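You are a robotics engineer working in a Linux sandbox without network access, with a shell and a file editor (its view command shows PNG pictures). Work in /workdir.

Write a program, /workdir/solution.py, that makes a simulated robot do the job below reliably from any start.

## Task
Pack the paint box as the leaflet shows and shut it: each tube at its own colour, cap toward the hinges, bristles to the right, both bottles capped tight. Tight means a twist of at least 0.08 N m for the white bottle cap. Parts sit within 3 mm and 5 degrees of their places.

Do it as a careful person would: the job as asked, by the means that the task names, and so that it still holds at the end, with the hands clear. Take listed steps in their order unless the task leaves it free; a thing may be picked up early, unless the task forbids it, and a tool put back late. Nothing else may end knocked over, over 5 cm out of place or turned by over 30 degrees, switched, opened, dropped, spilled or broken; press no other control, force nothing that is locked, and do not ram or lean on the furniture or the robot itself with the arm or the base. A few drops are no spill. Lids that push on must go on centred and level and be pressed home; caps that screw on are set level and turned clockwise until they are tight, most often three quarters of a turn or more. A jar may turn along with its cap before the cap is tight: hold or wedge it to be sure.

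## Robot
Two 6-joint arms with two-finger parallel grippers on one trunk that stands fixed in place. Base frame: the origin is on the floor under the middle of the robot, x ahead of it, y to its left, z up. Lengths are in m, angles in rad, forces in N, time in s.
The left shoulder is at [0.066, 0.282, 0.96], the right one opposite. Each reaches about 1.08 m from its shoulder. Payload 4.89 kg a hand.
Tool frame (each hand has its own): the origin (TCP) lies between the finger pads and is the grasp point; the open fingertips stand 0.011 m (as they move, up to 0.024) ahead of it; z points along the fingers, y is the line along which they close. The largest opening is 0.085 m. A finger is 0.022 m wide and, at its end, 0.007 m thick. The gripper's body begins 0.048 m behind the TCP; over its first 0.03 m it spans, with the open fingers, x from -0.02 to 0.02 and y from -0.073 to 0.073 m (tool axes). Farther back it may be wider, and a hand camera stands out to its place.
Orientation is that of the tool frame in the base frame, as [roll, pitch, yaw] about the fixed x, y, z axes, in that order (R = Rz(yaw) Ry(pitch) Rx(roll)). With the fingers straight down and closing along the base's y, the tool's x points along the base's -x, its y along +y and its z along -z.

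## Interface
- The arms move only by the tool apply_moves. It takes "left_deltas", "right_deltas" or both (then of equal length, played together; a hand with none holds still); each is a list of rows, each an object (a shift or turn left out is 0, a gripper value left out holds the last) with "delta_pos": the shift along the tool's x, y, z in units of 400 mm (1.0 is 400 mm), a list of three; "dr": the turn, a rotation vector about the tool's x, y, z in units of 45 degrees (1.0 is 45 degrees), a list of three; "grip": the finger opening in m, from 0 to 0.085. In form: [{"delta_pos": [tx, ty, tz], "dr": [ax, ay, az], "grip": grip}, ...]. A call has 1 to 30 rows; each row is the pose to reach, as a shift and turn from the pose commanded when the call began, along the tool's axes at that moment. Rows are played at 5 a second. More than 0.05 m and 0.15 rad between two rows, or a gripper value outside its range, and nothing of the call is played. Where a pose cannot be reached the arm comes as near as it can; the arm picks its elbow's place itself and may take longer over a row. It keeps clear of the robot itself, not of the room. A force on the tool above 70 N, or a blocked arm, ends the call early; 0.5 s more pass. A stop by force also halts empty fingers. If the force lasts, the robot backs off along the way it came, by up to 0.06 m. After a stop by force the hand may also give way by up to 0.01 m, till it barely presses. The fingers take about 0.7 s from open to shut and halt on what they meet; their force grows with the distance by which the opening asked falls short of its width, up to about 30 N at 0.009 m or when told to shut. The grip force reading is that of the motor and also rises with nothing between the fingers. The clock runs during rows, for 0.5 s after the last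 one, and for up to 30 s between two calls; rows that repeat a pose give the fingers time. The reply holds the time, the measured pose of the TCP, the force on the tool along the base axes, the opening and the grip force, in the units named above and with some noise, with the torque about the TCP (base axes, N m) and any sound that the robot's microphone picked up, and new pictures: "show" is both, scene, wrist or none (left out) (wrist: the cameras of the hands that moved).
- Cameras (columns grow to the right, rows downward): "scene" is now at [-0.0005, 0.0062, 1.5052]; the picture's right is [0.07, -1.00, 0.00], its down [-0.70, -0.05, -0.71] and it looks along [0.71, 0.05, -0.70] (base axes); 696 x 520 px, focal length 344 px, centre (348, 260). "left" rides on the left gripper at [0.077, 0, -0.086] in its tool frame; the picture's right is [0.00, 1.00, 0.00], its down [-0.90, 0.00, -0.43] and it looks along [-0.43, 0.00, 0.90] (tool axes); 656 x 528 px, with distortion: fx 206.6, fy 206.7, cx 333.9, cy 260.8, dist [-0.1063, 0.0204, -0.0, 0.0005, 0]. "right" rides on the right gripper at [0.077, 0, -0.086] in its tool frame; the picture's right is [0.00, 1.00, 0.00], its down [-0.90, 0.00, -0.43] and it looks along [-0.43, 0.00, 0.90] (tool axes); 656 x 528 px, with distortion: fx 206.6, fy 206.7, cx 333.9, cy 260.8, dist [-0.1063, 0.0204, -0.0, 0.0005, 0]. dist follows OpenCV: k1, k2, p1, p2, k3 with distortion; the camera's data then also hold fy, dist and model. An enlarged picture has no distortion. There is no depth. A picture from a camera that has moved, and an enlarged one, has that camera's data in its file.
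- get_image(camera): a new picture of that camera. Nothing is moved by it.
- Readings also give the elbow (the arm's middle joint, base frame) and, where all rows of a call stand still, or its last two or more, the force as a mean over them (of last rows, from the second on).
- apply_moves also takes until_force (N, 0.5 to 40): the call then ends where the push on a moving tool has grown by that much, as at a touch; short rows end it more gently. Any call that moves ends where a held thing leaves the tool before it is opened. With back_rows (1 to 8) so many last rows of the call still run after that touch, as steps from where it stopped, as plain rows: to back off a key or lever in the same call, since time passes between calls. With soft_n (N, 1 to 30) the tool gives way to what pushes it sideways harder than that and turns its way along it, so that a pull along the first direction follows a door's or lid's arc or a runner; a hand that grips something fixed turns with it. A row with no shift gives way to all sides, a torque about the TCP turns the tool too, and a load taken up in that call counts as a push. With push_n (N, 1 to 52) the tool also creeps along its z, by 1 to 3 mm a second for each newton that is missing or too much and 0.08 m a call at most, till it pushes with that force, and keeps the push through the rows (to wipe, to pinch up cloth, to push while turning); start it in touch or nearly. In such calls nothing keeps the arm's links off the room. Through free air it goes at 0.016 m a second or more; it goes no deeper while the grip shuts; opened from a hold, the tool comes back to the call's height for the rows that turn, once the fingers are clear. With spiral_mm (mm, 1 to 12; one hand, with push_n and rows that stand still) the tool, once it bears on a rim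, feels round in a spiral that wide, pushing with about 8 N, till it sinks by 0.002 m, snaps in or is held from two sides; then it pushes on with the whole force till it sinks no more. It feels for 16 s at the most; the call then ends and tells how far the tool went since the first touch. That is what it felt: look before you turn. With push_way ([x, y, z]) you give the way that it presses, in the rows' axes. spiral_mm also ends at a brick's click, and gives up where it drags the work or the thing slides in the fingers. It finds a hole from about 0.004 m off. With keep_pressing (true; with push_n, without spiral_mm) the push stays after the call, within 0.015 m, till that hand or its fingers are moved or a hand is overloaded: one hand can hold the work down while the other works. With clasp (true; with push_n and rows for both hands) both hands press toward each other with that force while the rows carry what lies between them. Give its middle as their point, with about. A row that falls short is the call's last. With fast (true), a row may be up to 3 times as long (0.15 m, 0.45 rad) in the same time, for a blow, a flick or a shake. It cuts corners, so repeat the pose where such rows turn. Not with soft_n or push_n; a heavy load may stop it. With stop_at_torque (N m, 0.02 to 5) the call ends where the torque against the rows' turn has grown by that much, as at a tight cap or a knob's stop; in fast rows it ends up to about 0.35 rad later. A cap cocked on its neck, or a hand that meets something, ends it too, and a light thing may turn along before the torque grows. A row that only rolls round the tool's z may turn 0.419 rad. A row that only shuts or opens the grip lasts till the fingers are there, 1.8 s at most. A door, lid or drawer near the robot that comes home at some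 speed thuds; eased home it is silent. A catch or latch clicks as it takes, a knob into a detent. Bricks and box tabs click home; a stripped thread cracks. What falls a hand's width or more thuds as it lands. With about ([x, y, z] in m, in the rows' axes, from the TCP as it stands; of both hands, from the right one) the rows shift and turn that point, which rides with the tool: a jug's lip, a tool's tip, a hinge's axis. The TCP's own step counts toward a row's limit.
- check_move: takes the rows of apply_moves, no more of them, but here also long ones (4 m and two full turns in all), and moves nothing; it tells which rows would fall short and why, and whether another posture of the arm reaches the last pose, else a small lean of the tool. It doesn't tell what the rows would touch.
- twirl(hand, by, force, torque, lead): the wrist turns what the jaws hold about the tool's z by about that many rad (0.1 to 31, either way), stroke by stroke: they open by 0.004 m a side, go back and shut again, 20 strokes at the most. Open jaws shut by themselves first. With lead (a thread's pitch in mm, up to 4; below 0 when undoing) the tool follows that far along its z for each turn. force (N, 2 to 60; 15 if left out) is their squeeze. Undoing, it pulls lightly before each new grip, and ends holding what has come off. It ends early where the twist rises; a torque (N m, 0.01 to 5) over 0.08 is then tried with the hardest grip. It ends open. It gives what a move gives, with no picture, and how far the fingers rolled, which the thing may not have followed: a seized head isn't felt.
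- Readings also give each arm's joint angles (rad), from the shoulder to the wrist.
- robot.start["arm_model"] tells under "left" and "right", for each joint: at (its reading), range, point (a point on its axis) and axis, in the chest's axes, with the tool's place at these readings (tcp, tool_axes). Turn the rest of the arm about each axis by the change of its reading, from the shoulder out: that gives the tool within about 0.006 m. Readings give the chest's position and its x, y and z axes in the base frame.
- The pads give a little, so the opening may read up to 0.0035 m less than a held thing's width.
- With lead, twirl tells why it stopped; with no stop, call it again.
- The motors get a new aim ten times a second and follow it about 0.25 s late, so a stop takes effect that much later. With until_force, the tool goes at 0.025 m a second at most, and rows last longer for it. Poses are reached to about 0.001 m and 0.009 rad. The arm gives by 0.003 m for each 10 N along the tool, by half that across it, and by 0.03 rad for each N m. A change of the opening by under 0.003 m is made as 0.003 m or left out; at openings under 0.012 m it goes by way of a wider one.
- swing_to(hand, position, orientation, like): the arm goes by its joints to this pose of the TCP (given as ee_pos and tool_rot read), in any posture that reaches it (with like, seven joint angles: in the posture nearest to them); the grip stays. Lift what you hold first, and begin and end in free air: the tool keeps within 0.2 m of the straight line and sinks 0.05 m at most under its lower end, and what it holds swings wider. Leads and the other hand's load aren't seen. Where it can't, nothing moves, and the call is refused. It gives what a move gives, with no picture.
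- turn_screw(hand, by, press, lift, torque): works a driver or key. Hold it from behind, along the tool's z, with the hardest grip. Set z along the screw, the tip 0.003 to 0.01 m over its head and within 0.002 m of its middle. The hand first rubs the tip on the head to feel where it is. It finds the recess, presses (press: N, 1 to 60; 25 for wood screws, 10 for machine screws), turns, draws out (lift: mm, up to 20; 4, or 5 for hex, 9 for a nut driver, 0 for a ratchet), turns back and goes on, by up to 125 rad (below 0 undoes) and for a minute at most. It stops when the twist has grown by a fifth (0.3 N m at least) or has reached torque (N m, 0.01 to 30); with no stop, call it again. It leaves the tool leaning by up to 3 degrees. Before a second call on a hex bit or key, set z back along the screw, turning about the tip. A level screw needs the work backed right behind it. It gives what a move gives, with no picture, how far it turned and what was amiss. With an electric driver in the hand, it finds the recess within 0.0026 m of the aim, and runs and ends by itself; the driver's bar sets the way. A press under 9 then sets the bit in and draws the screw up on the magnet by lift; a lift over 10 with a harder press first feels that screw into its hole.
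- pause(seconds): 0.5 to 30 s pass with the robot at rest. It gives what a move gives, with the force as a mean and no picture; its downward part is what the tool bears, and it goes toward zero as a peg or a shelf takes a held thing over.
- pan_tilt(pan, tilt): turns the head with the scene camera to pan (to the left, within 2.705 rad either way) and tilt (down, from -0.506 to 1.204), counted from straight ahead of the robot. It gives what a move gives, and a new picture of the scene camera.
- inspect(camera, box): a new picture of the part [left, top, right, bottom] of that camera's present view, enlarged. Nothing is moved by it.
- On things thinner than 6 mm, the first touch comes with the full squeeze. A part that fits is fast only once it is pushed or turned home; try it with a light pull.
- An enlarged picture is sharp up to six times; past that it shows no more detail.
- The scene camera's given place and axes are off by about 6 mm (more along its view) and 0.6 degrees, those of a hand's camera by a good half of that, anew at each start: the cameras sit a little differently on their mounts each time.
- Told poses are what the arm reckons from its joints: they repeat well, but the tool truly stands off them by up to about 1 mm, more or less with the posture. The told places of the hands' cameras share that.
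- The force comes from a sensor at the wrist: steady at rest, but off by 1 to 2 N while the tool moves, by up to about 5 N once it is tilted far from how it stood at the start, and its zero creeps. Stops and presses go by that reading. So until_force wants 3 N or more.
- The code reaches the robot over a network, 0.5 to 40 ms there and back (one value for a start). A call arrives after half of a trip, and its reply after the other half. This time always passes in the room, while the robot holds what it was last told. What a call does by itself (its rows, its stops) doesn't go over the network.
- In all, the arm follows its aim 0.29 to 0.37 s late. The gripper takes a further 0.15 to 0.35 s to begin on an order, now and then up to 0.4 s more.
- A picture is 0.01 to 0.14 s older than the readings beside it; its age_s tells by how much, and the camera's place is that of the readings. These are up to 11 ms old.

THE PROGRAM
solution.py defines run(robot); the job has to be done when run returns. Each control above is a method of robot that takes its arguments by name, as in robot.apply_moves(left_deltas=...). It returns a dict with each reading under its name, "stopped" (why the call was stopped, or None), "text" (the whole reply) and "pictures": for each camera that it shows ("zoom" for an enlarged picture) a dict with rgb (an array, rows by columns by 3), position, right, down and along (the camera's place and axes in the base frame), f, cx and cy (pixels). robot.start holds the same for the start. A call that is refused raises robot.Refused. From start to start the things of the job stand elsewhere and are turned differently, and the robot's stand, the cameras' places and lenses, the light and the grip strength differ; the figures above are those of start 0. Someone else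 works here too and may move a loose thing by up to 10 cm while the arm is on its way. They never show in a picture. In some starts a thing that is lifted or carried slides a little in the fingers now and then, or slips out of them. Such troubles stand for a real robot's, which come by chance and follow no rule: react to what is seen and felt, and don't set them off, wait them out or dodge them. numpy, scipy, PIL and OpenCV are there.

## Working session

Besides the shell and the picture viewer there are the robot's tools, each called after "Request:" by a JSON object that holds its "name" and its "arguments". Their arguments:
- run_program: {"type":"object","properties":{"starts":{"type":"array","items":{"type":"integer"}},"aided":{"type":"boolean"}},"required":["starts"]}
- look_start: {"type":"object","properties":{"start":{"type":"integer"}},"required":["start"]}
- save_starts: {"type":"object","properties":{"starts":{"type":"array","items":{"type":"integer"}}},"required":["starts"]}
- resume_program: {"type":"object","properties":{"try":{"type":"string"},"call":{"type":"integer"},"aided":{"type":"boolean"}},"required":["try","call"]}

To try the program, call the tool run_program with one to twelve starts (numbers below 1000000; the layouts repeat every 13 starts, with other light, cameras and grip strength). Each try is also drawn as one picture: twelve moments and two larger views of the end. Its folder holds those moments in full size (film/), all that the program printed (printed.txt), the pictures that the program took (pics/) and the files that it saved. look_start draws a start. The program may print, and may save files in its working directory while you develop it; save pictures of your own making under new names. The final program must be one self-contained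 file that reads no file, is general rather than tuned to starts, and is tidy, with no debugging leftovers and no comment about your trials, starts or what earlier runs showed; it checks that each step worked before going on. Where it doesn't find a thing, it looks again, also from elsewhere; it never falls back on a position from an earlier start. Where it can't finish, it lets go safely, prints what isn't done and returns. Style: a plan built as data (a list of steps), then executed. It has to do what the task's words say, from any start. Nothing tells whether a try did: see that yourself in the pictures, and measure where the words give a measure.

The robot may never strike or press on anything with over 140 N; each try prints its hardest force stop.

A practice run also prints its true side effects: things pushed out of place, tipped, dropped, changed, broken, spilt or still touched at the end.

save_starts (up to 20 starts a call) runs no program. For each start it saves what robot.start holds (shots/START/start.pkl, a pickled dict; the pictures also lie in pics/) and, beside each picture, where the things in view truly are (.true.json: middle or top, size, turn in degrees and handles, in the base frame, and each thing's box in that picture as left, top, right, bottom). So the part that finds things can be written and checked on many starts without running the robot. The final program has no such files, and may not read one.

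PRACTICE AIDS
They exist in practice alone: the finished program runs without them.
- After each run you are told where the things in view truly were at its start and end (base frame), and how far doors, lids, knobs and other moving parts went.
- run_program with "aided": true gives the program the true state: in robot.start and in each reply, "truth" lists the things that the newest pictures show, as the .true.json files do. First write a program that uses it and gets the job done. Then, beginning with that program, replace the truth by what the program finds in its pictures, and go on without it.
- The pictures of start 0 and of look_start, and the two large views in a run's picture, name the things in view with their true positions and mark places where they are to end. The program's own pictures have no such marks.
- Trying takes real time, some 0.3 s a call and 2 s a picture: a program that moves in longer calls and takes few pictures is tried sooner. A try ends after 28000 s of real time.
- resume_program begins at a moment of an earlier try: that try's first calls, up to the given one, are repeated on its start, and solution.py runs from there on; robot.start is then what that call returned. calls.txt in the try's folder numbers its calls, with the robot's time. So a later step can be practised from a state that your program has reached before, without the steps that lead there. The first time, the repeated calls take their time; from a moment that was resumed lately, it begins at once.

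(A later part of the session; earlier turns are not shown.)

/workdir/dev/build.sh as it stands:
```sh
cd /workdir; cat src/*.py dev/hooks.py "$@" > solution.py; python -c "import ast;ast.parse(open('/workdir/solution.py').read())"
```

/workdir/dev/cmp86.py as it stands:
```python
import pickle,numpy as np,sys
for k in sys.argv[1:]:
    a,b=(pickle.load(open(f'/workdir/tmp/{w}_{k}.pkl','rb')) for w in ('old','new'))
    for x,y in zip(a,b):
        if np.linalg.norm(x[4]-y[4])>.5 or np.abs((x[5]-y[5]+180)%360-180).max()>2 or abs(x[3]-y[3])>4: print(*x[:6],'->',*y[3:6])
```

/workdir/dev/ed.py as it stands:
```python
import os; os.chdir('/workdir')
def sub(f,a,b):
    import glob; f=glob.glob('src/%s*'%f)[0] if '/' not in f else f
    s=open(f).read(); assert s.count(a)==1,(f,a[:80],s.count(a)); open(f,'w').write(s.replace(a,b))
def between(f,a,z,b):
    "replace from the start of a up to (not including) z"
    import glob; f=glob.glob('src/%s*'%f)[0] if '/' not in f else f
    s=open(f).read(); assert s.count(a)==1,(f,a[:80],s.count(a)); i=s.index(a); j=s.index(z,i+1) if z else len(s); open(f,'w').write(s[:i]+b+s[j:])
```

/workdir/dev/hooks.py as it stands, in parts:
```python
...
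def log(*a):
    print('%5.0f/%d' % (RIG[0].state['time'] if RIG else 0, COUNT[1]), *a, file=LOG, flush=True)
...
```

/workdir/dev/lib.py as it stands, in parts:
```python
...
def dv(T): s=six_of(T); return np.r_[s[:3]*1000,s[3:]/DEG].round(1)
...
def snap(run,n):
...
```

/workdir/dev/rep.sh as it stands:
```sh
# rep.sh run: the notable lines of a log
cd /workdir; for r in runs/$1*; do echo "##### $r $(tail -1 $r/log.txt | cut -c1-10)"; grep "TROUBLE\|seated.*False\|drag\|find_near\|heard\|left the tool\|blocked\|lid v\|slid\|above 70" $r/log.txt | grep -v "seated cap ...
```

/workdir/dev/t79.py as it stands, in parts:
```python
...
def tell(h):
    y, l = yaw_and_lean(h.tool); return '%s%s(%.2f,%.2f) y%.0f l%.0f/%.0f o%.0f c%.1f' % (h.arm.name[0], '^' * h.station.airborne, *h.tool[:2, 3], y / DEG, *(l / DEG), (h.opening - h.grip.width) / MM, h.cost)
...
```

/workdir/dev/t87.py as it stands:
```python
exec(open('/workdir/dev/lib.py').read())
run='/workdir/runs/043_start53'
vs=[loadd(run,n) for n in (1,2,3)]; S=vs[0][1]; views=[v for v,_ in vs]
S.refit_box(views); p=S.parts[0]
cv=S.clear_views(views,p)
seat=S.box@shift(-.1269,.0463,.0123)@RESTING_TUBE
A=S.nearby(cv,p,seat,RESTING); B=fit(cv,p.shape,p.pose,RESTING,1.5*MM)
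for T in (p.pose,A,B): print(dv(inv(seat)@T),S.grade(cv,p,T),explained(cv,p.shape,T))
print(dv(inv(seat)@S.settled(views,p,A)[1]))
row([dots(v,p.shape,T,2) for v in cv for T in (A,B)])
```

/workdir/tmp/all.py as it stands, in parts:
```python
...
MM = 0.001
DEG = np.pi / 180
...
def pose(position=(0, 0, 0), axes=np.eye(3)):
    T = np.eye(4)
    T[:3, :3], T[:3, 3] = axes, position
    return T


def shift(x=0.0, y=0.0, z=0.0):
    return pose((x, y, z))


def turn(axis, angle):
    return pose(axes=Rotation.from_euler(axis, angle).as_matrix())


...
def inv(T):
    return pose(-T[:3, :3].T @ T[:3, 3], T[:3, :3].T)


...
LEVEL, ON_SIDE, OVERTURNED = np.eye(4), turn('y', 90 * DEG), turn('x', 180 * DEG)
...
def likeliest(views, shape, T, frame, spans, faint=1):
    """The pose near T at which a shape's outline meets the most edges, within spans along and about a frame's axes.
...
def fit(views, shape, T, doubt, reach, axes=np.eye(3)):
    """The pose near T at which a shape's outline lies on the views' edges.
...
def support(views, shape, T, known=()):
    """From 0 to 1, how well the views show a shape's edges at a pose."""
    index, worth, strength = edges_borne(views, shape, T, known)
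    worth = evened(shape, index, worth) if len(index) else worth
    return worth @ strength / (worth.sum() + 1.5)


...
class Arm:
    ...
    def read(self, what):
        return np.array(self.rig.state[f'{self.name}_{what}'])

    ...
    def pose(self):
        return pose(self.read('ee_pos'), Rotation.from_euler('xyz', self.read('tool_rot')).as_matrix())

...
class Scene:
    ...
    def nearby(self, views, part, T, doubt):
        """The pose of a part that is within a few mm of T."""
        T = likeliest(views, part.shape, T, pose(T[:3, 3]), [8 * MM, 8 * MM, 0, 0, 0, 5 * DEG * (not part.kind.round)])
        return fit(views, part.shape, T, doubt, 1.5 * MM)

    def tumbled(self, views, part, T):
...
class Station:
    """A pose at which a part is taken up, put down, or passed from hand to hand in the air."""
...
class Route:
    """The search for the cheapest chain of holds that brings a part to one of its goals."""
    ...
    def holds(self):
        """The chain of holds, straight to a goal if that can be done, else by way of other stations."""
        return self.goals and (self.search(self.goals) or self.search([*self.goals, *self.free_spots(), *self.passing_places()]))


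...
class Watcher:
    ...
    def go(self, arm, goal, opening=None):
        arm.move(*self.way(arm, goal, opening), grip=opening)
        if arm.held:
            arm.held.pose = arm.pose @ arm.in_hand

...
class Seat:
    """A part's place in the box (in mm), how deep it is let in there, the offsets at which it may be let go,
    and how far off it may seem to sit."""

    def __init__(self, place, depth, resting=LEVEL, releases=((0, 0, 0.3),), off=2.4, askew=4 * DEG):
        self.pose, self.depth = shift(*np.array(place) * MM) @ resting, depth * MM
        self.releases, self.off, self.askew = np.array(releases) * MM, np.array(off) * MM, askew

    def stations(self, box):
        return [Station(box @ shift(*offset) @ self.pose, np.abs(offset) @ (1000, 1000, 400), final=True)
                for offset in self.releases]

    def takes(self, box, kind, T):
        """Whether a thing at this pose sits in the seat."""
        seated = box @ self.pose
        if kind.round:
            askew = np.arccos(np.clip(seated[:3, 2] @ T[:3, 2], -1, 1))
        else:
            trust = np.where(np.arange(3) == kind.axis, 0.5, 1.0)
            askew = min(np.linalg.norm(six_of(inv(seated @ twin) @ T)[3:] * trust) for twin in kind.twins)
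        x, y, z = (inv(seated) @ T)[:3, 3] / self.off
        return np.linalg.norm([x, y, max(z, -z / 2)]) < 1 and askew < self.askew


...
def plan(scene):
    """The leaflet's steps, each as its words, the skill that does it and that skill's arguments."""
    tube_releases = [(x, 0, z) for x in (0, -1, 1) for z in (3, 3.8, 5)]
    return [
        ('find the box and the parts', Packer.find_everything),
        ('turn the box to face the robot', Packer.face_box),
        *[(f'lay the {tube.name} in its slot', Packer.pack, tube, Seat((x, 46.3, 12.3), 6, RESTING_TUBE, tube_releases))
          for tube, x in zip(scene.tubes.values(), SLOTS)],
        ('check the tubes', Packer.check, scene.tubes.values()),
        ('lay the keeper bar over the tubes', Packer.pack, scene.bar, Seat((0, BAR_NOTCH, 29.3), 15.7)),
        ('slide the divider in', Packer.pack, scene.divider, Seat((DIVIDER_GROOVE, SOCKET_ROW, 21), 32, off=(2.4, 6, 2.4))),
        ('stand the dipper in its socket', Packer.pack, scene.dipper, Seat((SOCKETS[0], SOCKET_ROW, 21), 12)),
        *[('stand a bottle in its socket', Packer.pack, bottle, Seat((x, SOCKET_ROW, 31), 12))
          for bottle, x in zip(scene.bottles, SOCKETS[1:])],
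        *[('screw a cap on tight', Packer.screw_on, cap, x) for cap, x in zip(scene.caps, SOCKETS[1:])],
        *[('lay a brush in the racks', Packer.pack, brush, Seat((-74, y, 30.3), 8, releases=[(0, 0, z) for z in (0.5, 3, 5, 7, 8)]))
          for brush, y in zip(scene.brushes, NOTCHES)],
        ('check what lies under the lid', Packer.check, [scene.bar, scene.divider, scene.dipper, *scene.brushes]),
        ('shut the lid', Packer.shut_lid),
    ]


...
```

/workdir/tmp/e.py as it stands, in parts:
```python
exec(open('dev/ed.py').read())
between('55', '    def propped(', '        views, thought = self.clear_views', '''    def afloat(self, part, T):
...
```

View /workdir/tmp/a.png

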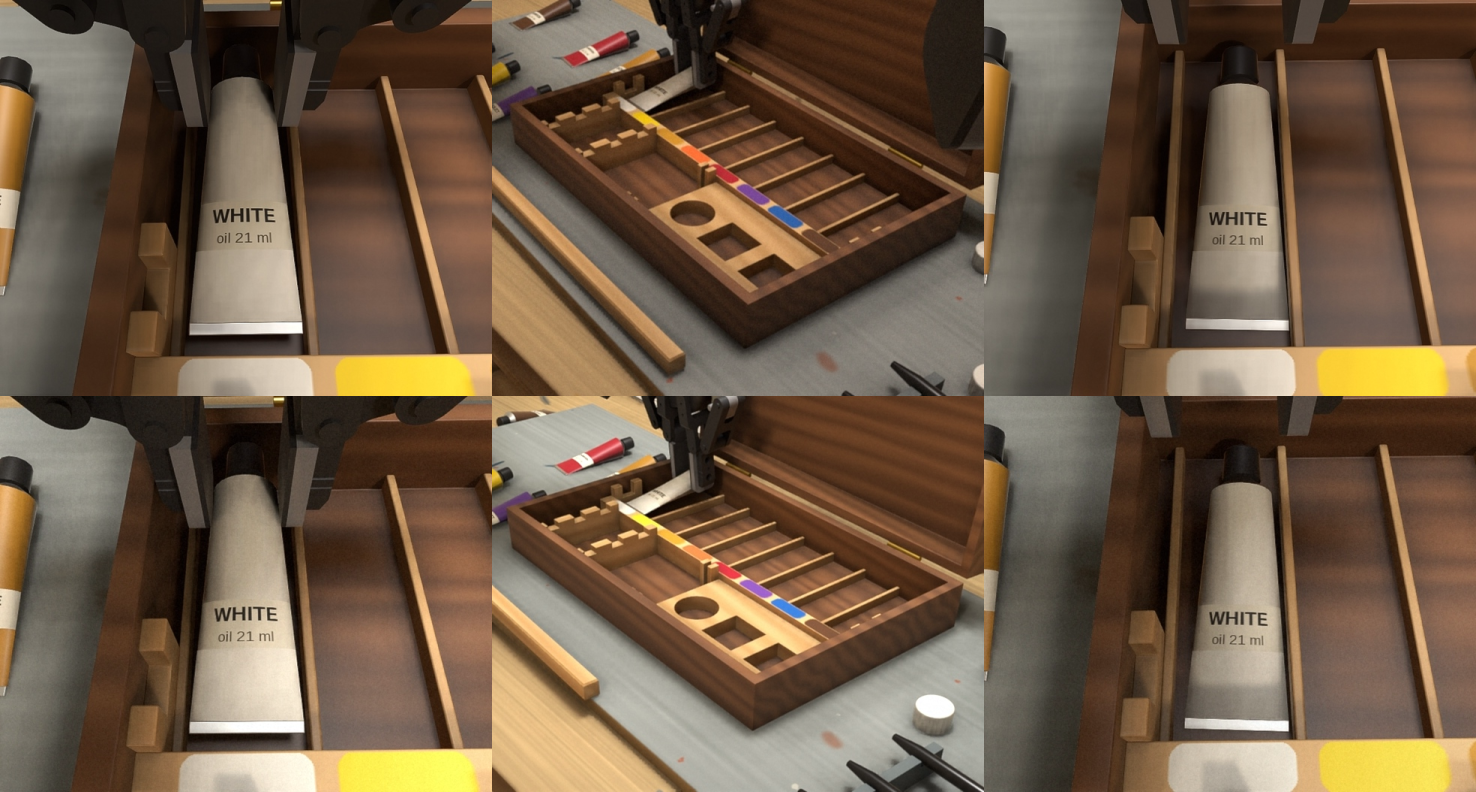

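```bash
cd /workdir && python - <<'EOF'
import re,glob,numpy as np,collections
for name in ('white','umber'):
  for f in sorted(glob.glob('runs/03[5-9]*/log.txt')):
    L=open(f).read().split('\n')
    i=next((i for i,l in enumerate(L) if 'seated %s tube'%name in l),None)
    if i is None: continue
    j=max(k for k in range(i) if 'route '+name in L[k])
    g=max(k for k in range(j) if 'jaws' in L[k])
    feel=[l for l in L[j:i] if ' feel' in l]; jw=[l for l in L[j:i] if ' jaws' in l]
    if not feel: continue
    print(f[5:16],L[g].split('jaws')[1][:18],'|',L[j].split('s ',1)[1].split(')')[1][:24],'|',re.sub(' +',' ',feel[-1].split('feel')[1]),'|',re.sub(' +',' ',jw[-1].split('jaws')[1]),'|',re.sub(' +',' ',L[i].split(']')[1]))
EOF
```

```text
035_start40  20.5 -> 21.6 2.4  |  y-1 l-0/-5 o3 c0.9 |  0.3 [-0.2 0.1 0.3] [0.5 0.5 0.2] |  24.4 -> 24.4 0.1 [0.4 0.7 0.4] |  [ 1.1 -0.3 0.5 -0.1 0.1 -0. 
035_start43  20.8 -> 21.6 1.6  |  y-2 l-0/-5 o3 c1.0 |  0.0 [0.1 0.3 0. ] [ 0. -0.4 0.9] |  24.4 -> 24.0 0.0 [-0.4 -0.5 0.8] |  [ 0.1 0.3 0.7 -0. 0.1 0.8
035_start44  20.5 -> 21.1 2.1  |  y-1 l0/-6 o3 c1.0 |  -0.2 [-0. 0.8 -0.2] [-0.2 -0.3 -0.1] |  23.9 -> 24.1 0.0 [-0.7 -0.1 0.1] |  [ 0. 0.5 0.6 0.3 -0. -0.1
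035_start45  20.8 -> 21.5 2.4  |  y0 l0/-5 o3 c1.0 |  0.1 [0.6 0. 0.1] [-0.1 0.1 -0.1] |  24.3 -> 24.1 0.1 [-0.1 -0.2 0.1] |  [ 1.3 0.2 0.6 0.1 0. -0.3
035_start48  20.8 -> 21.8 2.4  |  y-1 l-0/-5 o3 c1.1 |  0.1 [-0.3 -0.7 0.1] [ 0.1 0.7 -0.7] |  24.6 -> 24.0 0.1 [0.3 0.7 0. ] |  [ 1.5 -0.2 0.7 0.2 -0.1 -0.9
035_start49  20.5 -> 21.7 1.7  |  y-5 l-0/-5 o3 c1.0 |  -0.1 [ 0.1 -0.2 -0.1] [0. 0.3 0.7] |  24.5 -> 24.5 0.1 [-0.6 0.1 -0.5] |  [1.4 0.2 0.6 0.2 0.1 0.3
036_start46  20.5 -> 21.3 2.5  |  y-1 l0/-5 o3 c1.0 |  0.2 [ 0.3 -0.3 0.2] [ 0.2 0.4 -0.1] |  24.1 -> 24.0 0.1 [0.5 0.4 0.6] |  [0.8 0.5 0.5 0.2 0.1 0.8
036_start47  20.5 -> 21.6 1.9  |  y-1 l-0/-5 o3 c0.9 |  0.1 [-0.1 0.1 0.1] [ 0. -0.1 0.1] |  24.4 -> 24.0 0.1 [0.1 0. 0.3] |  [ 0.7 0. 0.6 0. 0. -0.4
036_start49  20.5 -> 21.7 1.9  |  y-5 l-0/-5 o3 c1.1 |  -0.0 [-0.3 -0.5 -0. ] [0.7 0.1 1.7] |  24.5 -> 24.5 0.0 [0. 0.3 0.6] |  [ 0.4 -0.3 0.7 0.3 0.3 1.5
036_start51  20.5 -> 21.6 3.0  |  y1 l0/-5 o3 c0.9 |  -0.1 [ 0.3 -0.1 -0.1] [-0.1 -0.8 -0.3] |  24.4 -> 24.0 0.0 [-0.2 -0.5 0.1] |  [ 0.9 0.4 0.6 0.2 0.1 -0.1
036_start52  20.5 -> 21.1 1.8  |  y-3 l-0/-5 o3 c0.8 |  0.7 [0.4 0. 0.7] [-0.5 0.8 -0.5] |  23.9 -> 24.0 0.1 [-0.3 0.5 -0.2] |  [0.7 0.3 0.6 0.1 0. 0. 
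036_start54  20.5 -> 21.6 2.9  |  y-0 l0/-5 o3 c1.0 |  -0.1 [-0.2 0.2 -0.1] [0.4 0.8 0.7] |  24.4 -> 24.5 0.1 [-0.3 0.7 0. ] |  [ 0.3 -0.2 0.6 0.1 0.1 0.3
036_start55  20.8 -> 21.7 1.9  |  y2 l0/-5 o3 c0.9 |  -0.1 [ 0.7 0. -0.1] [0.5 1.1 0. ] |  24.5 -> 24.5 0.0 [0.5 1.1 0.4] |  [1.2 0.9 0.2 0.1 0.1 0.1
037_start50  20.8 -> 21.1 2.3  |  y-1 l0/-5 o3 c1.0 |  -0.2 [ 0.3 -0.1 -0.2] [-0.2 -0.6 0.1] |  23.9 -> 24.1 0.0 [ 0. -0.4 0.2] |  [ 1.4 0.1 0.5 0.1 -0.2 -1.6
037_start51  20.8 -> 21.6 2.2  |  y0 l-0/-5 o3 c0.9 |  -0.1 [ 0.2 -0.1 -0.1] [ 0.1 -0.1 0.3] |  24.4 -> 24.0 0.1 [0.3 0. 0.4] |  [ 1. 0.7 0.5 0.1 0.1 -0. 
037_start53  20.8 -> 21.6 2.5  |  y-1 l-0/-5 o3 c1.0 |  0.2 [0. 0.5 0.2] [ 0.2 -0.7 1.1] |  24.4 -> 24.3 0.1 [ 0.2 -0.1 0.9] |  [ 0.1 0.1 0.9 -0.1 -0.1 0. 
037_start61  20.8 -> 21.6 2.3  |  y-1 l-0/-5 o3 c0.9 |  0.2 [-1. -0.6 0.2] [0.1 0.3 0.9] |  24.4 -> 24.4 0.0 [-0.1 0.4 0.8] |  [ 2.6 -1.1 0.2 0. -0.1 -0.4
037_start76  20.5 -> 21.3 2.5  |  y-1 l-0/-5 o3 c1.0 |  1.3 [ 0.9 -0.1 1.3] [ 0.9 -0.5 2.1] |  24.1 -> 23.6 0.1 [ 0.6 -1.9 2.8] |  [0.6 1. 0. 0.3 0.1 0.2
038_start53  20.8 -> 21.6 1.7  |  y-1 l-0/-5 o3 c0.9 |  0.4 [0.4 0.3 0.4] [ 0.3 -0.2 -0.2] |  24.4 -> 24.0 0.1 [ 0.4 -0.3 0.4] |  [ 0.3 0.7 0.6 -0. -0.1 0. 
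038_start59  20.5 -> 21.3 2.6  |  y-0 l-0/-5 o3 c0.9 |  -0.0 [ 0.2 -0.3 -0. ] [ 0.4 -0.2 -0.1] |  24.1 -> 23.9 0.0 [ 0.3 -0.5 0.2] |  [ 2.1 0.1 0.5 0.1 -0.2 -1.4
038_start60  20.5 -> 21.6 2.4  |  y-1 l-0/-5 o3 c0.9 |  -0.5 [ 1.3 -0.4 -0.5] [-0.2 0.2 0. ] |  24.4 -> 24.0 0.1 [-0.3 0.2 0.4] |  [ 1.1 1.4 0.5 0.1 -0.1 -0.1
038_start61  20.8 -> 21.6 2.0  |  y-1 l-0/-5 o3 c1.0 |  0.1 [0.1 0.2 0.1] [-0.2 0.3 0.6] |  24.4 -> 23.9 0.0 [-0.3 0.5 0.5] |  [ 0.5 0.5 0.3 -0.1 0. 0. 
038_start63  20.5 -> 21.6 2.1  |  y-1 l-0/-5 o3 c0.9 |  0.0 [ 0.6 -0.6 0. ] [-0.2 -0.5 1.4] |  24.4 -> 24.0 0.1 [ 0.1 -0.1 0.7] |  [ 1.2 0.4 0.6 0.1 0. -0.3
038_start64  20.5 -> 21.7 2.3  |  y-1 l-0/-5 o3 c0.9 |  0.4 [-0.2 0.5 0.4] [-1.5 0. 0.3] |  24.5 -> 24.5 0.0 [-1.4 -0.1 0.7] |  [ 1.8 -0.3 0.6 -0.2 -0.2 -1.2
038_start67  20.5 -> 21.1 2.6  |  y0 l-0/-5 o3 c0.8 |  -0.7 [-0.3 0.2 -0.7] [ 0.3 -0.1 0.6] |  23.9 -> 24.1 0.1 [ 0. -0.2 0.5] |  [-0.2 0.1 0.6 0.2 0. -0.3
038_start68  20.8 -> 21.5 2.0  |  y2 l-0/-5 o3 c1.0 |  0.1 [ 0.3 -0. 0.1] [0.4 0.3 0.4] |  24.3 -> 24.4 0.1 [ 0.3 0. -0.3] |  [ 1. 0.2 -0.2 0. 0. 0.2
039_start53  20.8 -> 21.6 2.2  |  y-2 l0/-5 o3 c1.0 |  0.2 [0.2 0.3 0.2] [-0.2 0.3 1.9] |  24.4 -> 24.3 0.0 [-0.1 0. 0.6] |  [ 0.6 0.6 0.8 -0.1 -0.1 -0.7
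039_start65  20.8 -> 21.6 2.0  |  y-3 l-0/-5 o3 c1.1 |  0.7 [ 0.5 -0.1 0.7] [-0.1 -0.6 -0.2] |  24.4 -> 24.0 0.0 [ 0.2 -0.3 -0.1] |  [ 0.4 0.8 0.7 -0. 0. 0.1
039_start66  20.5 -> 21.5 1.8  |  y-1 l-0/-5 o3 c0.9 |  0.0 [-0.2 -0.4 0. ] [0.3 0.2 0.1] |  24.3 -> 24.4 0.3 [ 0.1 -0.2 0.4] |  [ 3.1 -0.7 0.1 0. -0.3 -2. 
039_start69  20.5 -> 21.8 2.1  |  y-2 l-0/-5 o3 c0.9 |  0.1 [0.1 0.1 0.1] [-0.4 -0.1 -0.3] |  24.6 -> 24.0 0.0 [-0.5 -0.2 0.4] |  [ 0.5 0.1 0.5 -0.1 0. 0.4
039_start70  20.8 -> 21.1 1.6  |  y-0 l-0/-5 o3 c0.9 |  0.5 [-0.3 -0.2 0.5] [ 0. -0.5 0.2] |  23.9 -> 24.0 0.1 [ 0.1 -0.4 0.4] |  [0.9 0.3 0.5 0.1 0.1 0.1
039_start71  20.8 -> 21.1 1.8  |  y-1 l0/-3 o3 c1.0 |  0.8 [0.7 0.2 0.8] [ 0.7 -0.4 -0.3] |  23.9 -> 24.0 0.0 [ 0.4 -0.4 0.1] |  [1.3 1. 0.3 0.2 0.1 0.3
039_start75  20.5 -> 21.6 3.0  |  y-5 l-0/-5 o3 c1.0 |  0.5 [ 0.8 -0.3 0.5] [ 0. -0.1 -0.8] |  24.4 -> 24.0 0.1 [ 0.3 -0.3 -0.5] |  [ 3.1 0.6 0.2 -0. -0.2 -1.1
039_start79  20.8 -> 21.6 1.8  |  y-1 l-0/-5 o3 c0.9 |  0.0 [-0.7 0.1 0. ] [-0.1 0.4 -0.3] |  24.4 -> 24.4 0.1 [0. 0.5 0.2] |  [ 0.7 -0.7 0.5 0.1 0.1 0.1
035_start40  20.5 -> 21.6 2.2  |  y-1 l-0/-5 o3 c0.9 |  -0.4 [ 0.1 -0. -0.4] [ 0.6 0. -1.1] |  24.4 -> 24.4 0.0 [ 0.5 0. -0.8] |  [-1. 0.2 -0.4 0.3 -0.2 0.1
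035_start43  20.3 -> 21.3 3.3  |  y-2 l-1/-15 o3 c1.0 |  0.7 [-0.5 -0.3 0.7] [ 0.1 -0.2 0. ] |  24.1 -> 24.0 0.0 [-0.1 -0.8 0. ] |  [-1.7 -0.2 0.3 0.1 0.1 0.1
035_start44  20.1 -> 20.7 2.3  |  y-0 l0/-30 o3 c1.9 |  0.8 [ 0.3 -0.4 0.8] [0.6 1.3 2.2] |  23.5 -> 23.3 0.0 [0.4 1.2 2.6] |  [-0.6 1. -0.4 0.2 -0.1 -0. 
035_start45  20.1 -> 21.1 2.4  |  y-0 l-0/-35 o3 c2.6 |  0.1 [-0.2 -0.3 0.1] [ 1.7 -1.1 1.7] |  23.9 -> 23.7 0.0 [ 1.3 -1.2 1.1] |  [-0.8 0.6 -0.6 0.2 -0.1 -0.3
035_start48  20.1 -> 20.8 2.5  |  y-1 l-1/-30 o3 c1.8 |  0.4 [-0. 0.2 0.4] [ 0.4 -0.5 -0.2] |  23.6 -> 23.7 0.1 [ 0.6 -1. 2.1] |  [-1.1 0.4 -0.5 -0. 0.1 0.4
035_start49  20.1 -> 21.1 2.3  |  y-4 l-3/-35 o3 c2.1 |  1.0 [0.1 0.3 1. ] [-0.1 0.6 3.1] |  23.9 -> 23.6 0.0 [-0.5 -1.2 2.5] |  [-1. 1.2 -1. 0.2 -0.1 -0.3
036_start46  20.1 -> 21.3 2.8  |  y-0 l-0/-20 o3 c1.6 |  0.8 [-0. -0.5 0.8] [1.6 0.2 1.5] |  24.1 -> 23.6 0.0 [1.4 0.3 1.6] |  [-0.3 0.2 0.5 -0.1 0.1 -0.2
036_start47  20.3 -> 21.2 2.5  |  y-1 l-0/-15 o3 c1.4 |  0.3 [0.8 0.4 0.3] [-0.2 0.7 0.3] |  24.0 -> 24.0 0.1 [-0.2 0.4 -0.2] |  [ 0.1 0.8 0.2 0.1 -0.2 -0.5
036_start49  20.1 -> 20.8 1.7  |  y-4 l-2/-35 o3 c1.9 |  0.0 [-0.3 0.2 0. ] [-0.6 1. 0. ] |  23.6 -> 23.6 0.0 [-0.7 0.9 0.1] |  [-1.4 0.3 -0.7 0.1 -0. 0.1
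036_start51  20.1 -> 20.8 3.0  |  y1 l0/-30 o3 c1.9 |  0.2 [-0.4 -0.4 0.2] [ 0.7 -0.7 -1.5] |  23.6 -> 23.5 0.2 [ 0.9 0. -0.4] |  [-0.4 0.3 -0.4 0. 0.1 0. 
036_start52  20.1 -> 20.9 1.5  |  y-3 l-1/-20 o3 c1.1 |  0.4 [0.5 0.1 0.4] [-1.2 0.8 -0.8] |  23.7 -> 23.5 0.5 [-1.2 1.6 -1. ] |  [-0.7 0.6 -0.6 -0.1 0.2 0.3
036_start54  20.1 -> 20.9 1.4  |  y-0 l-0/-30 o3 c1.6 |  0.2 [-0.6 -0.1 0.2] [-0.2 1.1 -0.6] |  23.7 -> 23.8 0.1 [ 0.1 0.7 -0.5] |  [-0. -0.1 -0.5 -0.1 -0. -0.4
036_start55  20.1 -> 20.8 1.7  |  y2 l1/-25 o3 c1.7 |  0.1 [ 0. -0.2 0.1] [-0.7 0.1 1.7] |  23.6 -> 23.6 0.3 [-0.1 0.2 1.9] |  [-0.8 0.4 -0.4 -0.1 0.1 0.5
037_start50  20.1 -> 20.8 2.7  |  y-1 l-1/-30 o3 c1.7 |  0.8 [-0.1 -0.6 0.8] [ 0.1 -1.4 0.4] |  23.6 -> 23.8 0.1 [-0.3 -1.2 0.5] |  [-0.4 0.4 -0.3 -0.2 0. -0.9
037_start51  20.1 -> 20.8 1.8  |  y0 l-0/-30 o3 c1.9 |  0.4 [ 0.3 -0.3 0.4] [ 0.7 -0.5 -1.9] |  23.6 -> 23.5 0.1 [ 0.5 0.1 -1.4] |  [-0.5 0.8 -0.7 0. -0.2 0.1
037_start61  20.1 -> 20.8 2.0  |  y-1 l-1/-30 o3 c1.9 |  0.8 [0.4 0.1 0.8] [-0.2 -0.8 3.1] |  23.6 -> 23.5 0.1 [ 0.3 -1.3 3.8] |  [-1.1 0.6 -0.5 -0.1 -0.1 -0.5
037_start76  19.9 -> 20.4 2.8  |  y-1 l-1/-30 o3 c2.0 |  1.0 [ 0.1 -0.3 1. ] [-0.4 0.2 -0.5] |  23.2 -> 23.1 0.0 [-0.1 -0.5 -1.2] |  [ 0.4 1.1 -0.5 0. -0.3 -0.2
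038_start59  20.1 -> 20.8 2.7  |  y-0 l0/-20 o3 c1.4 |  -0.1 [-0.5 0.3 -0.1] [ 0.3 -0.9 1.3] |  23.6 -> 23.7 0.1 [ 0.4 -1.1 0.8] |  [-0.4 -1.2 0.8 -0.1 -0.2 -0.7
038_start60  20.3 -> 21.1 2.1  |  y-1 l-0/-15 o3 c1.2 |  -0.1 [ 0. -0.8 -0.1] [-0.3 0.1 0.3] |  23.9 -> 24.0 0.1 [-0.5 1. 1.2] |  [-0.4 0.2 -0.2 0. -0.2 -0. 
038_start61  20.1 -> 20.8 1.9  |  y-2 l-0/-30 o3 c1.8 |  0.6 [0.3 0.2 0.6] [ 0.2 -0.4 0.7] |  23.6 -> 23.5 0.1 [ 0.4 -0.4 0.9] |  [-1.2 0.5 -0.5 -0.1 -0.2 0.1
038_start63  20.1 -> 20.8 2.3  |  y-1 l-0/-30 o3 c1.7 |  0.9 [-1. 0.5 0.9] [0.2 0. 0.6] |  23.6 -> 23.6 0.1 [0.2 0.3 0.9] |  [-1.8 -0.3 -0.4 -0.1 0.1 -0.1
038_start64  20.1 -> 20.6 2.2  |  y-1 l-0/-30 o3 c1.7 |  0.9 [-0.3 0.1 0.9] [-0.3 -0.1 3.3] |  23.4 -> 23.4 0.1 [-0.3 -0.4 4.1] |  [-1. 0.1 -0.2 -0.1 0.1 -0.3
038_start67  20.1 -> 20.7 1.9  |  y0 l-0/-30 o3 c1.6 |  0.3 [-0.7 -0. 0.3] [-0.6 0.4 2.6] |  23.5 -> 23.5 0.0 [ 0.2 -0.3 3.2] |  [-0.9 -0. -0.5 -0. -0.1 0.5
038_start68  20.1 -> 20.9 2.0  |  y1 l1/-25 o3 c1.7 |  0.6 [ 0.3 -0.2 0.6] [0.8 0.3 2.1] |  23.7 -> 23.5 0.0 [0.9 0.7 1.1] |  [-0.7 0.6 -0.5 -0.1 -0.1 -0.6
039_start53  20.1 -> 20.8 2.8  |  y-1 l-0/-25 o3 c1.4 |  0.4 [-0. 0.1 0.4] [-0.4 -0.5 -0.5] |  23.6 -> 23.5 0.3 [ 0.2 -0.3 -0.1] |  [-0.1 -0.4 -0.1 -0.2 -0.2 -1.5
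039_start65  20.1 -> 21.3 2.0  |  y-3 l-1/-20 o3 c1.1 |  0.0 [-0.3 -0.1 0. ] [-1.1 -1.6 1.1] |  24.1 -> 23.7 0.1 [-1. -1. 0.1] |  [-1.2 0.1 -0.2 -0.3 0. 0.2
039_start66  20.1 -> 20.7 2.1  |  y-2 l-1/-30 o3 c1.5 |  0.7 [-0.2 -0.4 0.7] [ 0.5 -0.2 1.2] |  23.5 -> 23.7 0.1 [0.8 0.3 1.3] |  [-0.7 0.2 -0.2 0. 0. 0. 
039_start69  20.3 -> 21.1 2.3  |  y-2 l-0/-15 o3 c1.2 |  0.4 [0.9 0.5 0.4] [-0.6 -0.4 1.3] |  23.9 -> 23.7 0.1 [-0.4 -1.4 3.3] |  [-1.4 1.4 0.1 0. 0.1 0.5
039_start70  20.1 -> 20.9 2.2  |  y-0 l-0/-30 o3 c1.6 |  0.2 [ 0.1 -0.8 0.2] [ 0.3 -1. -0.9] |  23.7 -> 23.5 0.0 [ 0.2 -0.7 -0.3] |  [-0.4 0.7 -0.5 -0. -0. 0.1
039_start75  20.1 -> 21.3 2.2  |  y-5 l-3/-35 o3 c2.1 |  1.4 [-0.7 -0.2 1.4] [0.1 0.5 1.8] |  24.1 -> 24.3 0.0 [-0.1 1.7 3.8] |  [-0.8 0.2 -0.6 0.1 -0.1 0.2
```

```bash
cd /workdir && cat > tmp/e1.py <<'EOF'
exec(open('dev/ed.py').read())
between('72','''    """A part's place in the box (in mm), how deep''','''    def takes(''','''    """A part's place in the box (in mm), how deep it is let in there, and how far off it may seem to sit.

    Each release is a shift to the right and upward (in mm) and a turn (in degrees) at which it may be let go.
    """

    def __init__(self, place, depth, resting=LEVEL, releases=((0, 0.3, 0),), off=2.4, askew=4 * DEG):
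        self.place, self.resting, self.releases = shift(*np.array(place) * MM), resting, releases
        self.pose, self.depth, self.off, self.askew = self.place @ resting, depth * MM, np.array(off) * MM, askew

    def stations(self, box):
        return [Station(box @ self.place @ shift(x * MM, 0, z * MM) @ turn('z', yaw * DEG) @ self.resting,
                        abs(yaw) + 0.4 * z, final=True) for x, z, yaw in self.releases]

''')
sub('80','''    tube_releases = [(x, 0, z) for x in (0, -1, 1) for z in (3, 3.8, 5)]
''','''    # By a wall, a tube is turned a little about its tail to make room for the finger.
    tube_releases = [(-0.77 * yaw, z, yaw) for yaw in (0, -1, 1) for z in (3, 3.8, 5)]
''')
sub('80',"releases=[(0, 0, z) for z in","releases=[(0, z, 0) for z in")
sub('55','''        T = likeliest(views, part.shape, T, pose(T[:3, 3]), [8 * MM, 8 * MM, 0, 0, 0, 5 * DEG * (not part.kind.round)])
        return fit(views, part.shape, T, doubt, 1.5 * MM)
''','''        moved = likeliest(views, part.shape, T, pose(T[:3, 3]), [8 * MM, 8 * MM, 0, 0, 0, 5 * DEG * (not part.kind.round)])
        fits = [fit(views, part.shape, U, doubt, 1.5 * MM) for U in (moved, T)]
        return max(fits, key=lambda U: support(views, part.shape, U))
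''')
EOF
cp -r src tmp/src_before_nearby; OUT=tmp/old_all.pkl python dev/t86.py . '039*' | head -30; python tmp/e1.py; OUT=tmp/new_all.pkl python dev/t86.py . '039*' | head -30;  python dev/cmp86.py all; python dev/t87.py; cat dev/t81.py | head -30
```

```text
157 150 err pct [  0.9   1.8  39.7 377.4] time 1.18
039_start53 73 keeper bar 29 [-49.5 -32.3  -1. ] [90. -0.] 1.7
039_start53 155 brush 49 [  -6.5 -377.   -15.4] [ 0. -0.] 1.4
039_start65 124 brush 67 [40.3 -1.7 -0.6] [ 0. -0.] 0.6
039_start66 68 umber tube 47 [-1.9  2.9  0.6] [8. 0.] 0.7
039_start66 173 brush 61 [39.9 -0.6  0.8] [ 0. -1.] 1.0
039_start69 134 brush 59 [40.9  0.3 -0.7] [ 0. -0.] 0.7
039_start70 64 keeper bar 65 [-0.7 -1.  -2.9] [1. 0.] 1.5
039_start70 147 brush 56 [39.4  0.2 -1.6] [ 0. -0.] 0.6
039_start75 147 brush 57 [80.  -6.  -1.9] [ 0. -0.] 1.2
039_start79 72 umber tube 28 [-9.1 -8.1  0.6] [ 8. -0.] 0.7
157 150 err pct [  0.9   1.8  39.7 377.5] time 1.48
039_start53 73 keeper bar 30 [-49.6 -35.1  -1. ] [90. -0.] 1.7
039_start53 155 brush 49 [  -6.5 -377.1  -15.3] [ 0. -0.] 0.8
039_start65 124 brush 67 [40.3 -1.7 -0.6] [ 0. -0.] 1.0
039_start66 68 umber tube 47 [-1.9  2.9  0.6] [8. 0.] 0.8
039_start66 173 brush 61 [39.9 -0.6  0.8] [ 0. -1.] 0.8
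039_start69 134 brush 59 [40.9  0.3 -0.7] [ 0. -0.] 0.7
039_start70 64 keeper bar 65 [-0.7 -1.  -2.9] [1. 0.] 1.8
039_start70 147 brush 56 [39.4  0.2 -1.6] [ 0. -0.] 1.6
039_start75 147 brush 57 [80.  -6.  -1.9] [ 0. -0.] 1.3
039_start79 72 umber tube 28 [-9.1 -8.1  0.6] [ 8. -0.] 0.8
039_start53 73 keeper bar 29 [-49.5 -32.3  -1. ] [90. -0.] -> 30 [-49.6 -35.1  -1. ] [90. -0.]
039_start75 154 brush 58 [-0.6  0.8 -2.1] [ 0. -0.] -> 59 [-0.6 -0.6 -2. ] [-0.  0.]
[ 0.6  0.6  0.8 -0.1 -0.1 -0.7] 0.4851775094917745 106.32912029846732
[ 1.   0.8  0.3 -0.2 -2.6 -0.7] 0.764471313435368 467.2505567838843
[ 1.1  0.8  0.4 -0.2 -2.6 -0.7] 0.7648333853022864 467.89547591340323
[ 1.1  0.8  0.2 -0.  -0.1 -0.6]
exec(open('dev/t79.py').read().split("if __name__")[0])
pk=snap('038_start53',9); v,S=loadd('runs/038_start53',66); pk.scene=S; R=pk.rig.right; L=pk.rig.left; p=S.tubes['umber']
L.aim=PARKING['left']; h=Route(S,pk.rig.arms,p,plan(S)[9][3].stations(S.box)).holds(); print([tell(x) for x in h])
R.aim=shift(z=HOVER)@h[0].tool; R.held=p; R.in_hand=inv(h[0].tool)@p.pose; R.held_width=.02
things=S.things(p)+[(hand_shape(85),L.aim)]; goal=shift(z=HOVER)@h[1].tool
def stood_off(T, height, back): return shift(*unit(R.linkage.base[:2] - T[:2, 3]) * back, max(0.0, height - T[2, 3])) @ T
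for hh in (.87,.93):
 for a,b in itertools.product((0,.08,.2),repeat=2):
  P=R.path(stood_off(R.aim,hh,a),stood_off(goal,hh,b),goal,step=.02,swing=.15)
  A=np.array([(R.spare(T),links_room(R,T,things,L.aim),hand_room(T,.02,things),room(p.shape,T@R.in_hand,things)) for T in P])*1000
  print(hh,a,b,len(P),A.min(0).round(1),A.argmin(0))
try: print([show(T) for T in clear_way(R,goal,things,.02)])
except Trouble as t: print(t)
t0=time.time(); r=Route(S,[R],p); print(r.to_free_spot(),len(r.goals),time.time()-t0); print(sorted({tuple(show(g.pose)[[0,1,5]].round()) for g in r.goals})[:50])
```

```bash
cd /workdir && cat > dev/t89.py <<'EOF'
exec(open('dev/t79.py').read().split("if __name__")[0])
for run in ('039_start53','039_start65','039_start66','039_start69','039_start70','039_start75'):
  for step in (2,9,17):
    pk=snap(run,step); S=pk.scene; st=plan(S); st=[s for s in st if 'check' not in s[0]][step]
    h=Route(S,pk.rig.arms,st[2],st[3].stations(S.box)).holds()
    print(run,st[2].name,[tell(x) for x in h or []], h and dv(inv(st[3].pose)@inv(S.box)@h[-1].station.pose))
EOF
python dev/t89.py
```

```text
039_start53 white tube ['l(0.91,0.35) y4 l0/-5 o12 c0.0', 'l(0.90,0.14) y-2 l-0/-5 o3 c1.0'] [ 0.8  0.4  3.   0.  -0.1 -1. ]
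039_start53 umber tube [] None
039_start53 brush ['r(0.72,-0.27) y89 l-0/-12 o12 c0.7', 'r(0.79,0.10) y89 l-0/-12 o6 c0.7'] [ 0.  -0.   0.5  0.   0.   0. ]
039_start65 white tube ['l(0.94,0.42) y2 l-1/-4 o12 c0.0', 'l(0.91,0.21) y-4 l-0/-5 o3 c1.0'] [ 0.8  0.4  3.   0.  -0.1 -1. ]
039_start65 umber tube ['l(0.93,0.48) y-3 l-1/-20 o12 c0.3', 'l(0.89,-0.04) y-2 l-1/-20 o3 c1.2'] [-0.8  0.4  3.   0.   0.1  1. ]
039_start65 brush ['l(0.76,-0.20) y85 l-11/-11 o12 c0.7', 'l(0.80,0.18) y86 l-11/-11 o6 c0.7'] [-0.   0.   0.5  0.   0.   0. ]
039_start66 white tube ['l(0.92,0.35) y4 l-1/-5 o12 c0.0', 'l(0.90,0.14) y-3 l-0/-5 o3 c1.0'] [ 0.8  0.4  3.  -0.  -0.1 -1. ]
039_start66 umber tube [] None
039_start66 brush ['r(0.68,-0.27) y88 l-0/-12 o12 c0.7', 'r(0.79,0.10) y88 l-0/-12 o6 c0.7'] [0.  0.  0.5 0.  0.  0. ]
039_start69 white tube ['l(0.93,0.45) y4 l0/-5 o12 c0.0', 'l(0.90,0.24) y-3 l-0/-5 o3 c1.0'] [ 0.8  0.4  3.  -0.  -0.1 -1. ]
039_start69 umber tube ['l(0.93,0.51) y-1 l-2/-11 o12 c0.1', 'l(0.89,-0.01) y-1 l-0/-15 o3 c1.2'] [-0.8  0.4  3.   0.   0.1  1. ]
039_start69 brush ['l(0.77,-0.17) y88 l-0/-12 o12 c0.7', 'l(0.80,0.21) y88 l-0/-12 o6 c0.7'] [0.  0.  0.5 0.  0.  0. ]
039_start70 white tube ['l(0.91,0.35) y5 l0/-5 o12 c0.0', 'l(0.90,0.13) y-1 l-0/-5 o3 c1.0'] [ 0.8  0.4  3.   0.  -0.1 -1. ]
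039_start70 umber tube ['l(0.91,0.41) y-0 l-0/-30 o12 c0.6', 'l(0.89,-0.12) y1 l0/-30 o3 c1.9'] [-0.8  0.4  3.  -0.   0.1  1. ]
039_start70 brush ['r(0.69,-0.28) y90 l-0/-12 o12 c0.7', 'r(0.79,0.10) y90 l-0/-12 o6 c0.7'] [0.  0.  0.5 0.  0.  0. ]
039_start75 white tube ['l(0.91,0.27) y0 l0/-5 o12 c0.0', 'l(0.88,0.05) y-6 l-0/-5 o3 c1.0'] [ 0.8  0.4  3.  -0.  -0.1 -1. ]
039_start75 umber tube ['l(0.91,0.32) y-4 l-2/-30 o12 c0.6', 'l(0.85,-0.20) y-4 l-2/-30 o3 c2.4'] [-0.8  0.4  3.  -0.   0.1  1. ]
039_start75 brush ['r(0.68,-0.35) y85 l0/-0 o12 c0.3', 'r(0.77,0.03) y85 l0/0 o6 c1.0'] [0.  0.  0.5 0.  0.  0. ]
```

```bash
cd /workdir && sh dev/build.sh
```

```text
(no output)
```

Request:
{"name": "run_program", "arguments": {"starts": [80,81,83,84,85,86,87,88,89,90,91,92], "aided": true}}

```text
start 80: the simulator could not run this start; take another

start 81: the simulator could not run this start; take another

start 83: the simulator could not run this start; take another

start 84: the simulator could not run this start; take another

start 85: the simulator could not run this start; take another

start 86: the program ran to its end; ended at 1185 s after 671 calls; force stops 0; side effects: none; picture: runs/045_start86/film.png
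truly, at the start (base frame, m): walnut paint box middle [0.848, 0.098, 0.771], turned 93.0 degrees; small white paint tube middle [0.899, 0.448, 0.758], turned -86.0 degrees; small yellow paint tube middle [0.758, 0.39, 0.758], turned -86.0 degrees; small ochre paint tube middle [0.896, 0.326, 0.758], turned -91.0 degrees; small orange paint tube middle [0.76, 0.512, 0.758], turned -96.0 degrees; small crimson paint tube middle [0.898, 0.387, 0.758], turned -96.0 degrees; small violet paint tube middle [0.756, 0.329, 0.758], turned -96.0 degrees; small blue paint tube middle [0.759, 0.451, 0.758], turned -91.0 degrees; small umber paint tube middle [0.9, 0.509, 0.758], turned -91.0 degrees; tube keeper bar middle [0.683, 0.116, 0.759], turned -91.0 degrees; box divider middle [0.901, -0.285, 0.767], turned -91.0 degrees; box dipper middle [0.895, -0.23, 0.767], turned -27.0 degrees; square medium bottle middle [1.03, -0.096, 0.756], turned -65.0 degrees; square medium bottle middle [0.908, -0.168, 0.777], turned 158.0 degrees; short black brush middle [0.694, -0.19, 0.768], turned -91.0 degrees; short black brush middle [0.734, -0.191, 0.768], turned -91.0 degrees
truly, at the end (base frame, m): walnut paint box middle [0.835, 0.113, 0.771], turned -91.0 degrees; small white paint tube middle [0.883, 0.238, 0.764], turned -92.0 degrees; small yellow paint tube middle [0.883, 0.202, 0.764], turned -91.0 degrees; small ochre paint tube middle [0.882, 0.165, 0.764], turned -91.0 degrees; small orange paint tube middle [0.882, 0.13, 0.764], turned -92.0 degrees; small crimson paint tube middle [0.881, 0.095, 0.764], turned -91.0 degrees; small violet paint tube middle [0.88, 0.058, 0.764], turned -91.0 degrees; small blue paint tube middle [0.88, 0.022, 0.764], turned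 -91.0 degrees; small umber paint tube middle [0.878, -0.015, 0.764], turned -90.0 degrees; tube keeper bar middle [0.849, 0.113, 0.781], turned -91.0 degrees; square medium bottle middle [0.779, -0.015, 0.783], turned 0.0 degrees; short black brush middle [0.757, 0.188, 0.782], turned -90.0 degrees; short black brush middle [0.784, 0.186, 0.782], turned -91.0 degrees

start 87: the simulator could not run this start; take another

start 88: the simulator could not run this start; take another

start 89: the simulator could not run this start; take another

start 90: the simulator could not run this start; take another

start 91: the simulator could not run this start; take another

start 92: the simulator could not run this start; take another
```

```bash
cd /workdir && ls -d runs/045* && for r in runs/045*; do echo $r $(ls $r | wc -l) $(tail -1 $r/log.txt 2>/dev/null | cut -c1-80); done; df -h /workdir /tmp | cat; du -sh runs tmp; free -m; ps aux --sort=-%mem | head -5 | cut -c1-150
```

```text
runs/045_start80
runs/045_start81
runs/045_start83
runs/045_start84
runs/045_start85
runs/045_start86
runs/045_start87
runs/045_start88
runs/045_start89
runs/045_start90
runs/045_start91
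runs/045_start92
runs/045_start80 11 17/12 lid v6 95.37 [47, 77, 67]
runs/045_start81 11 17/12 lid v6 95.32 [49, 68, 59]
runs/045_start83 11 17/12 lid v6 95.53 [53, 75, 64]
runs/045_start84 11 16/12 lid v6 95.24 [49, 75, 64]
runs/045_start85 11 16/12 lid v6 95.3 [48, 72, 69]
runs/045_start86 206 1185/671 jaws 85.0 -> 85.3 0.0 [ 0.2 -0.1 1.3]
runs/045_start87 11 17/12 lid v6 95.47 [42, 66, 56]
runs/045_start88 11 17/12 lid v6 95.43 [52, 76, 66]
runs/045_start89 15 18/12 lid v6 94.93 [48, 73, 63]
runs/045_start90 15 17/12 lid v6 95.1 [41, 70, 58]
runs/045_start91 11 17/12 lid v6 95.17 [46, 67, 63]
runs/045_start92 11 18/12 lid v6 95.42 [38, 74, 62]
Filesystem      Size  Used Avail Use% Mounted on
/dev/vda        252G  7.6G   74G  10% /
/dev/vda        252G  7.6G   74G  10% /
6.1G	runs
12M	tmp
               total        used        free      shared  buff/cache   available
Mem:            3984         303        3758          13          94        3681
Swap:              0           0           0
USER       PID %CPU %MEM    VSZ   RSS TTY      STAT START   TIME COMMAND
root         1  0.3  0.3  67424 15340 ?        S<Ll Dec29   4:27 /process_api --firecracker-init --addr 0.0.0.0:2024 --max-ws-buffer-size 32768 --bloc
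agent    11631  0.0  0.1   7112  4232 ?        R    05:41   0:00 ps aux --sort=-%mem
agent    11633  0.0  0.0   7696  3408 ?        S    05:41   0:00 cut -c1-150
```

```bash
cd /workdir && sh dev/rep.sh 045 150 30; cat runs/045_start86/printed.txt; grep "seated" runs/045_start86/log.txt | grep -v False | cut -c1-120 | tail -42 | head -32
```

```text
##### runs/045_start80    17/12  
   17/12   lid v6 95.37 [47, 77, 67]
##### runs/045_start81    17/12  
   17/12   lid v6 95.32 [49, 68, 59]
##### runs/045_start83    17/12  
   17/12   lid v6 95.53 [53, 75, 64]
##### runs/045_start84    16/12  
   16/12   lid v6 95.24 [49, 75, 64]
##### runs/045_start85    16/12  
   16/12   lid v6 95.3 [48, 72, 69]
##### runs/045_start86  1185/671 
   20/12   lid v6 95.02 [41, 67, 66]
   82/38   slid [  -1.2   65.4   -1.7   -0.1    0.  -177.7]
  182/87   slid [ -6.4 -30.1  -1.3  -0.   -0.  -88.3]
  235/118   slid [-1.  10.6 -1.3 -0.   0.  -0.2]
  250/129   lid v32 95.05 [47, 70, 71]
  628/381 == step 12 slide the divider in
 1156/657   lid v175 95.48 [60, 60, 79]
 1180/669   lid v176 -0.08 [60, 79, 70]
##### runs/045_start87    17/12  
   17/12   lid v6 95.47 [42, 66, 56]
##### runs/045_start88    17/12  
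   17/12   lid v6 95.43 [52, 76, 66]
##### runs/045_start89    18/12  
   18/12   lid v6 94.93 [48, 73, 63]
##### runs/045_start90    17/12  
   17/12   lid v6 95.1 [41, 70, 58]
##### runs/045_start91    17/12  
   17/12   lid v6 95.17 [46, 67, 63]
##### runs/045_start92    18/12  
   18/12   lid v6 95.42 [38, 74, 62]
  587/356 seated white tube True [76] [ 0.8 -1.   0.9 -0.3 -2.7 -0.6] err [-0.1  0.2  0.3]
  587/356 seated yellow tube True [76] [ 0.6  0.3  0.3 -0.3 -2.5  0.3] err [ 0.3  0.1 -0.2]
  587/356 seated ochre tube True [76] [ 0.7 -0.4 -0.  -0.2 -1.7  0.1] err [ 0.9  0.8 -0.6]
  587/356 seated orange tube True [76] [-0.   0.7 -0.1  0.1 -2.2 -0.6] err [ 1.1  0.3 -0.5]
  587/356 seated crimson tube True [76] [-0.6  0.2 -0.3 -0.  -0.3 -0.2] err [ 0.8 -0.3 -0.8]
  587/356 seated violet tube True [76] [-0.2  0.4  0.1 -0.2  1.5  0.2] err [ 1.1 -0.  -0.4]
  587/356 seated blue tube True [76] [-0.4  0.4  0.3 -0.   2.3  0.3] err [ 1.2 -0.1 -0.2]
  587/356 seated umber tube True [76] [ 0.1  0.2 -0.   0.2  1.5  1.2] err [ 1.1  0.2 -0.5]
  628/381 seated keeper bar True [70] [ 0.1 -0.  -1.4  0.2  0.4 -0.1] err [-0.2 -0.5 -1.6]
  628/381 seated keeper bar True [70] [ 0.1 -0.  -1.4  0.2  0.4 -0.1] err [-0.2 -0.5 -1.6]
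  675/410 seated divider True [73] [-0.3  0.2  0.6  0.9 -0.1 -0. ] err [ 1.1 -0.2 -0.1]
  675/410 seated divider True [73] [-0.3  0.2  0.6  0.9 -0.1 -0. ] err [ 1.1 -0.2 -0.1]
  716/435 seated dipper True [79] [ 0.6 -0.6  1.9 -0.7 -1.   6. ] err [-0.5 -1.4  1.6]
  716/435 seated dipper True [79] [ 0.6 -0.6  1.9 -0.7 -1.   6. ] err [-0.5 -1.4  1.6]
  754/460 seated bottle True [81] [ 0.2 -0.5  0.4  0.1 -0.   0.1] err [ 0.5 -0.3  0.1]
  754/460 seated bottle True [81] [ 0.2 -0.5  0.4  0.1 -0.   0.1] err [ 0.5 -0.3  0.1]
  820/497 seated bottle True [71] [-0.2 -0.1  0.2 -0.   0.2 -0. ] err [-0.1  0.1  0.2]
  820/497 seated bottle True [71] [-0.2 -0.1  0.2 -0.   0.2 -0. ] err [-0.1  0.1  0.2]
  853/519 seated cap True [69] [-0.3 -0.2  1.1  1.3 -0.  -0.2] 
  853/519 seated cap True [69] [-0.3 -0.2  1.1  1.3 -0.  -0.2] 
  926/535 seated cap True [69] [-0.6 -0.5  1.8  0.  -0.   0.2] 
  965/562 seated cap True [69] [-0.3 -0.6  1.   1.   0.  -0.8] 
  965/562 seated cap True [69] [-0.3 -0.6  1.   1.   0.  -0.8] 
 1030/576 seated cap True [74] [-0.3 -0.4  1.1  2.  -1.2  0.4] 
 1070/601 seated brush True [71] [-0.4  0.7 -0.7  0.3 -0.1  0.6] err [ 76.3 377.4  12.2]
 1070/601 seated brush True [71] [-0.4  0.7 -0.7  0.3 -0.1  0.6] err [ 76.3 377.4  12.2]
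 1102/625 seated brush True [66] [ 0.8  0.6 -0.3 -0.  -0.4  0.4] err [ 0.3  1.1 -0.8]
 1102/625 seated brush True [66] [ 0.8  0.6 -0.3 -0.  -0.4  0.4] err [ 0.3  1.1 -0.8]
 1140/649 seated brush True [74] [ 1.  -0.2 -1.  -0.1 -0.   0.8] err [-0.7 -0.1 -1.2]
 1140/649 seated brush True [74] [ 1.  -0.2 -1.  -0.1 -0.   0.8] err [-0.7 -0.1 -1.2]
 1149/655 seated keeper bar True [68] [-0.4  0.1  0.   1.5  0.  -0. ] err [-0.1 -0.1 -0.4]
 1149/655 seated divider True [55] [-0.8 -0.2 -1.2  0.4  0.9 -0.1] err [ 0.2  0.3 -1.9]
```

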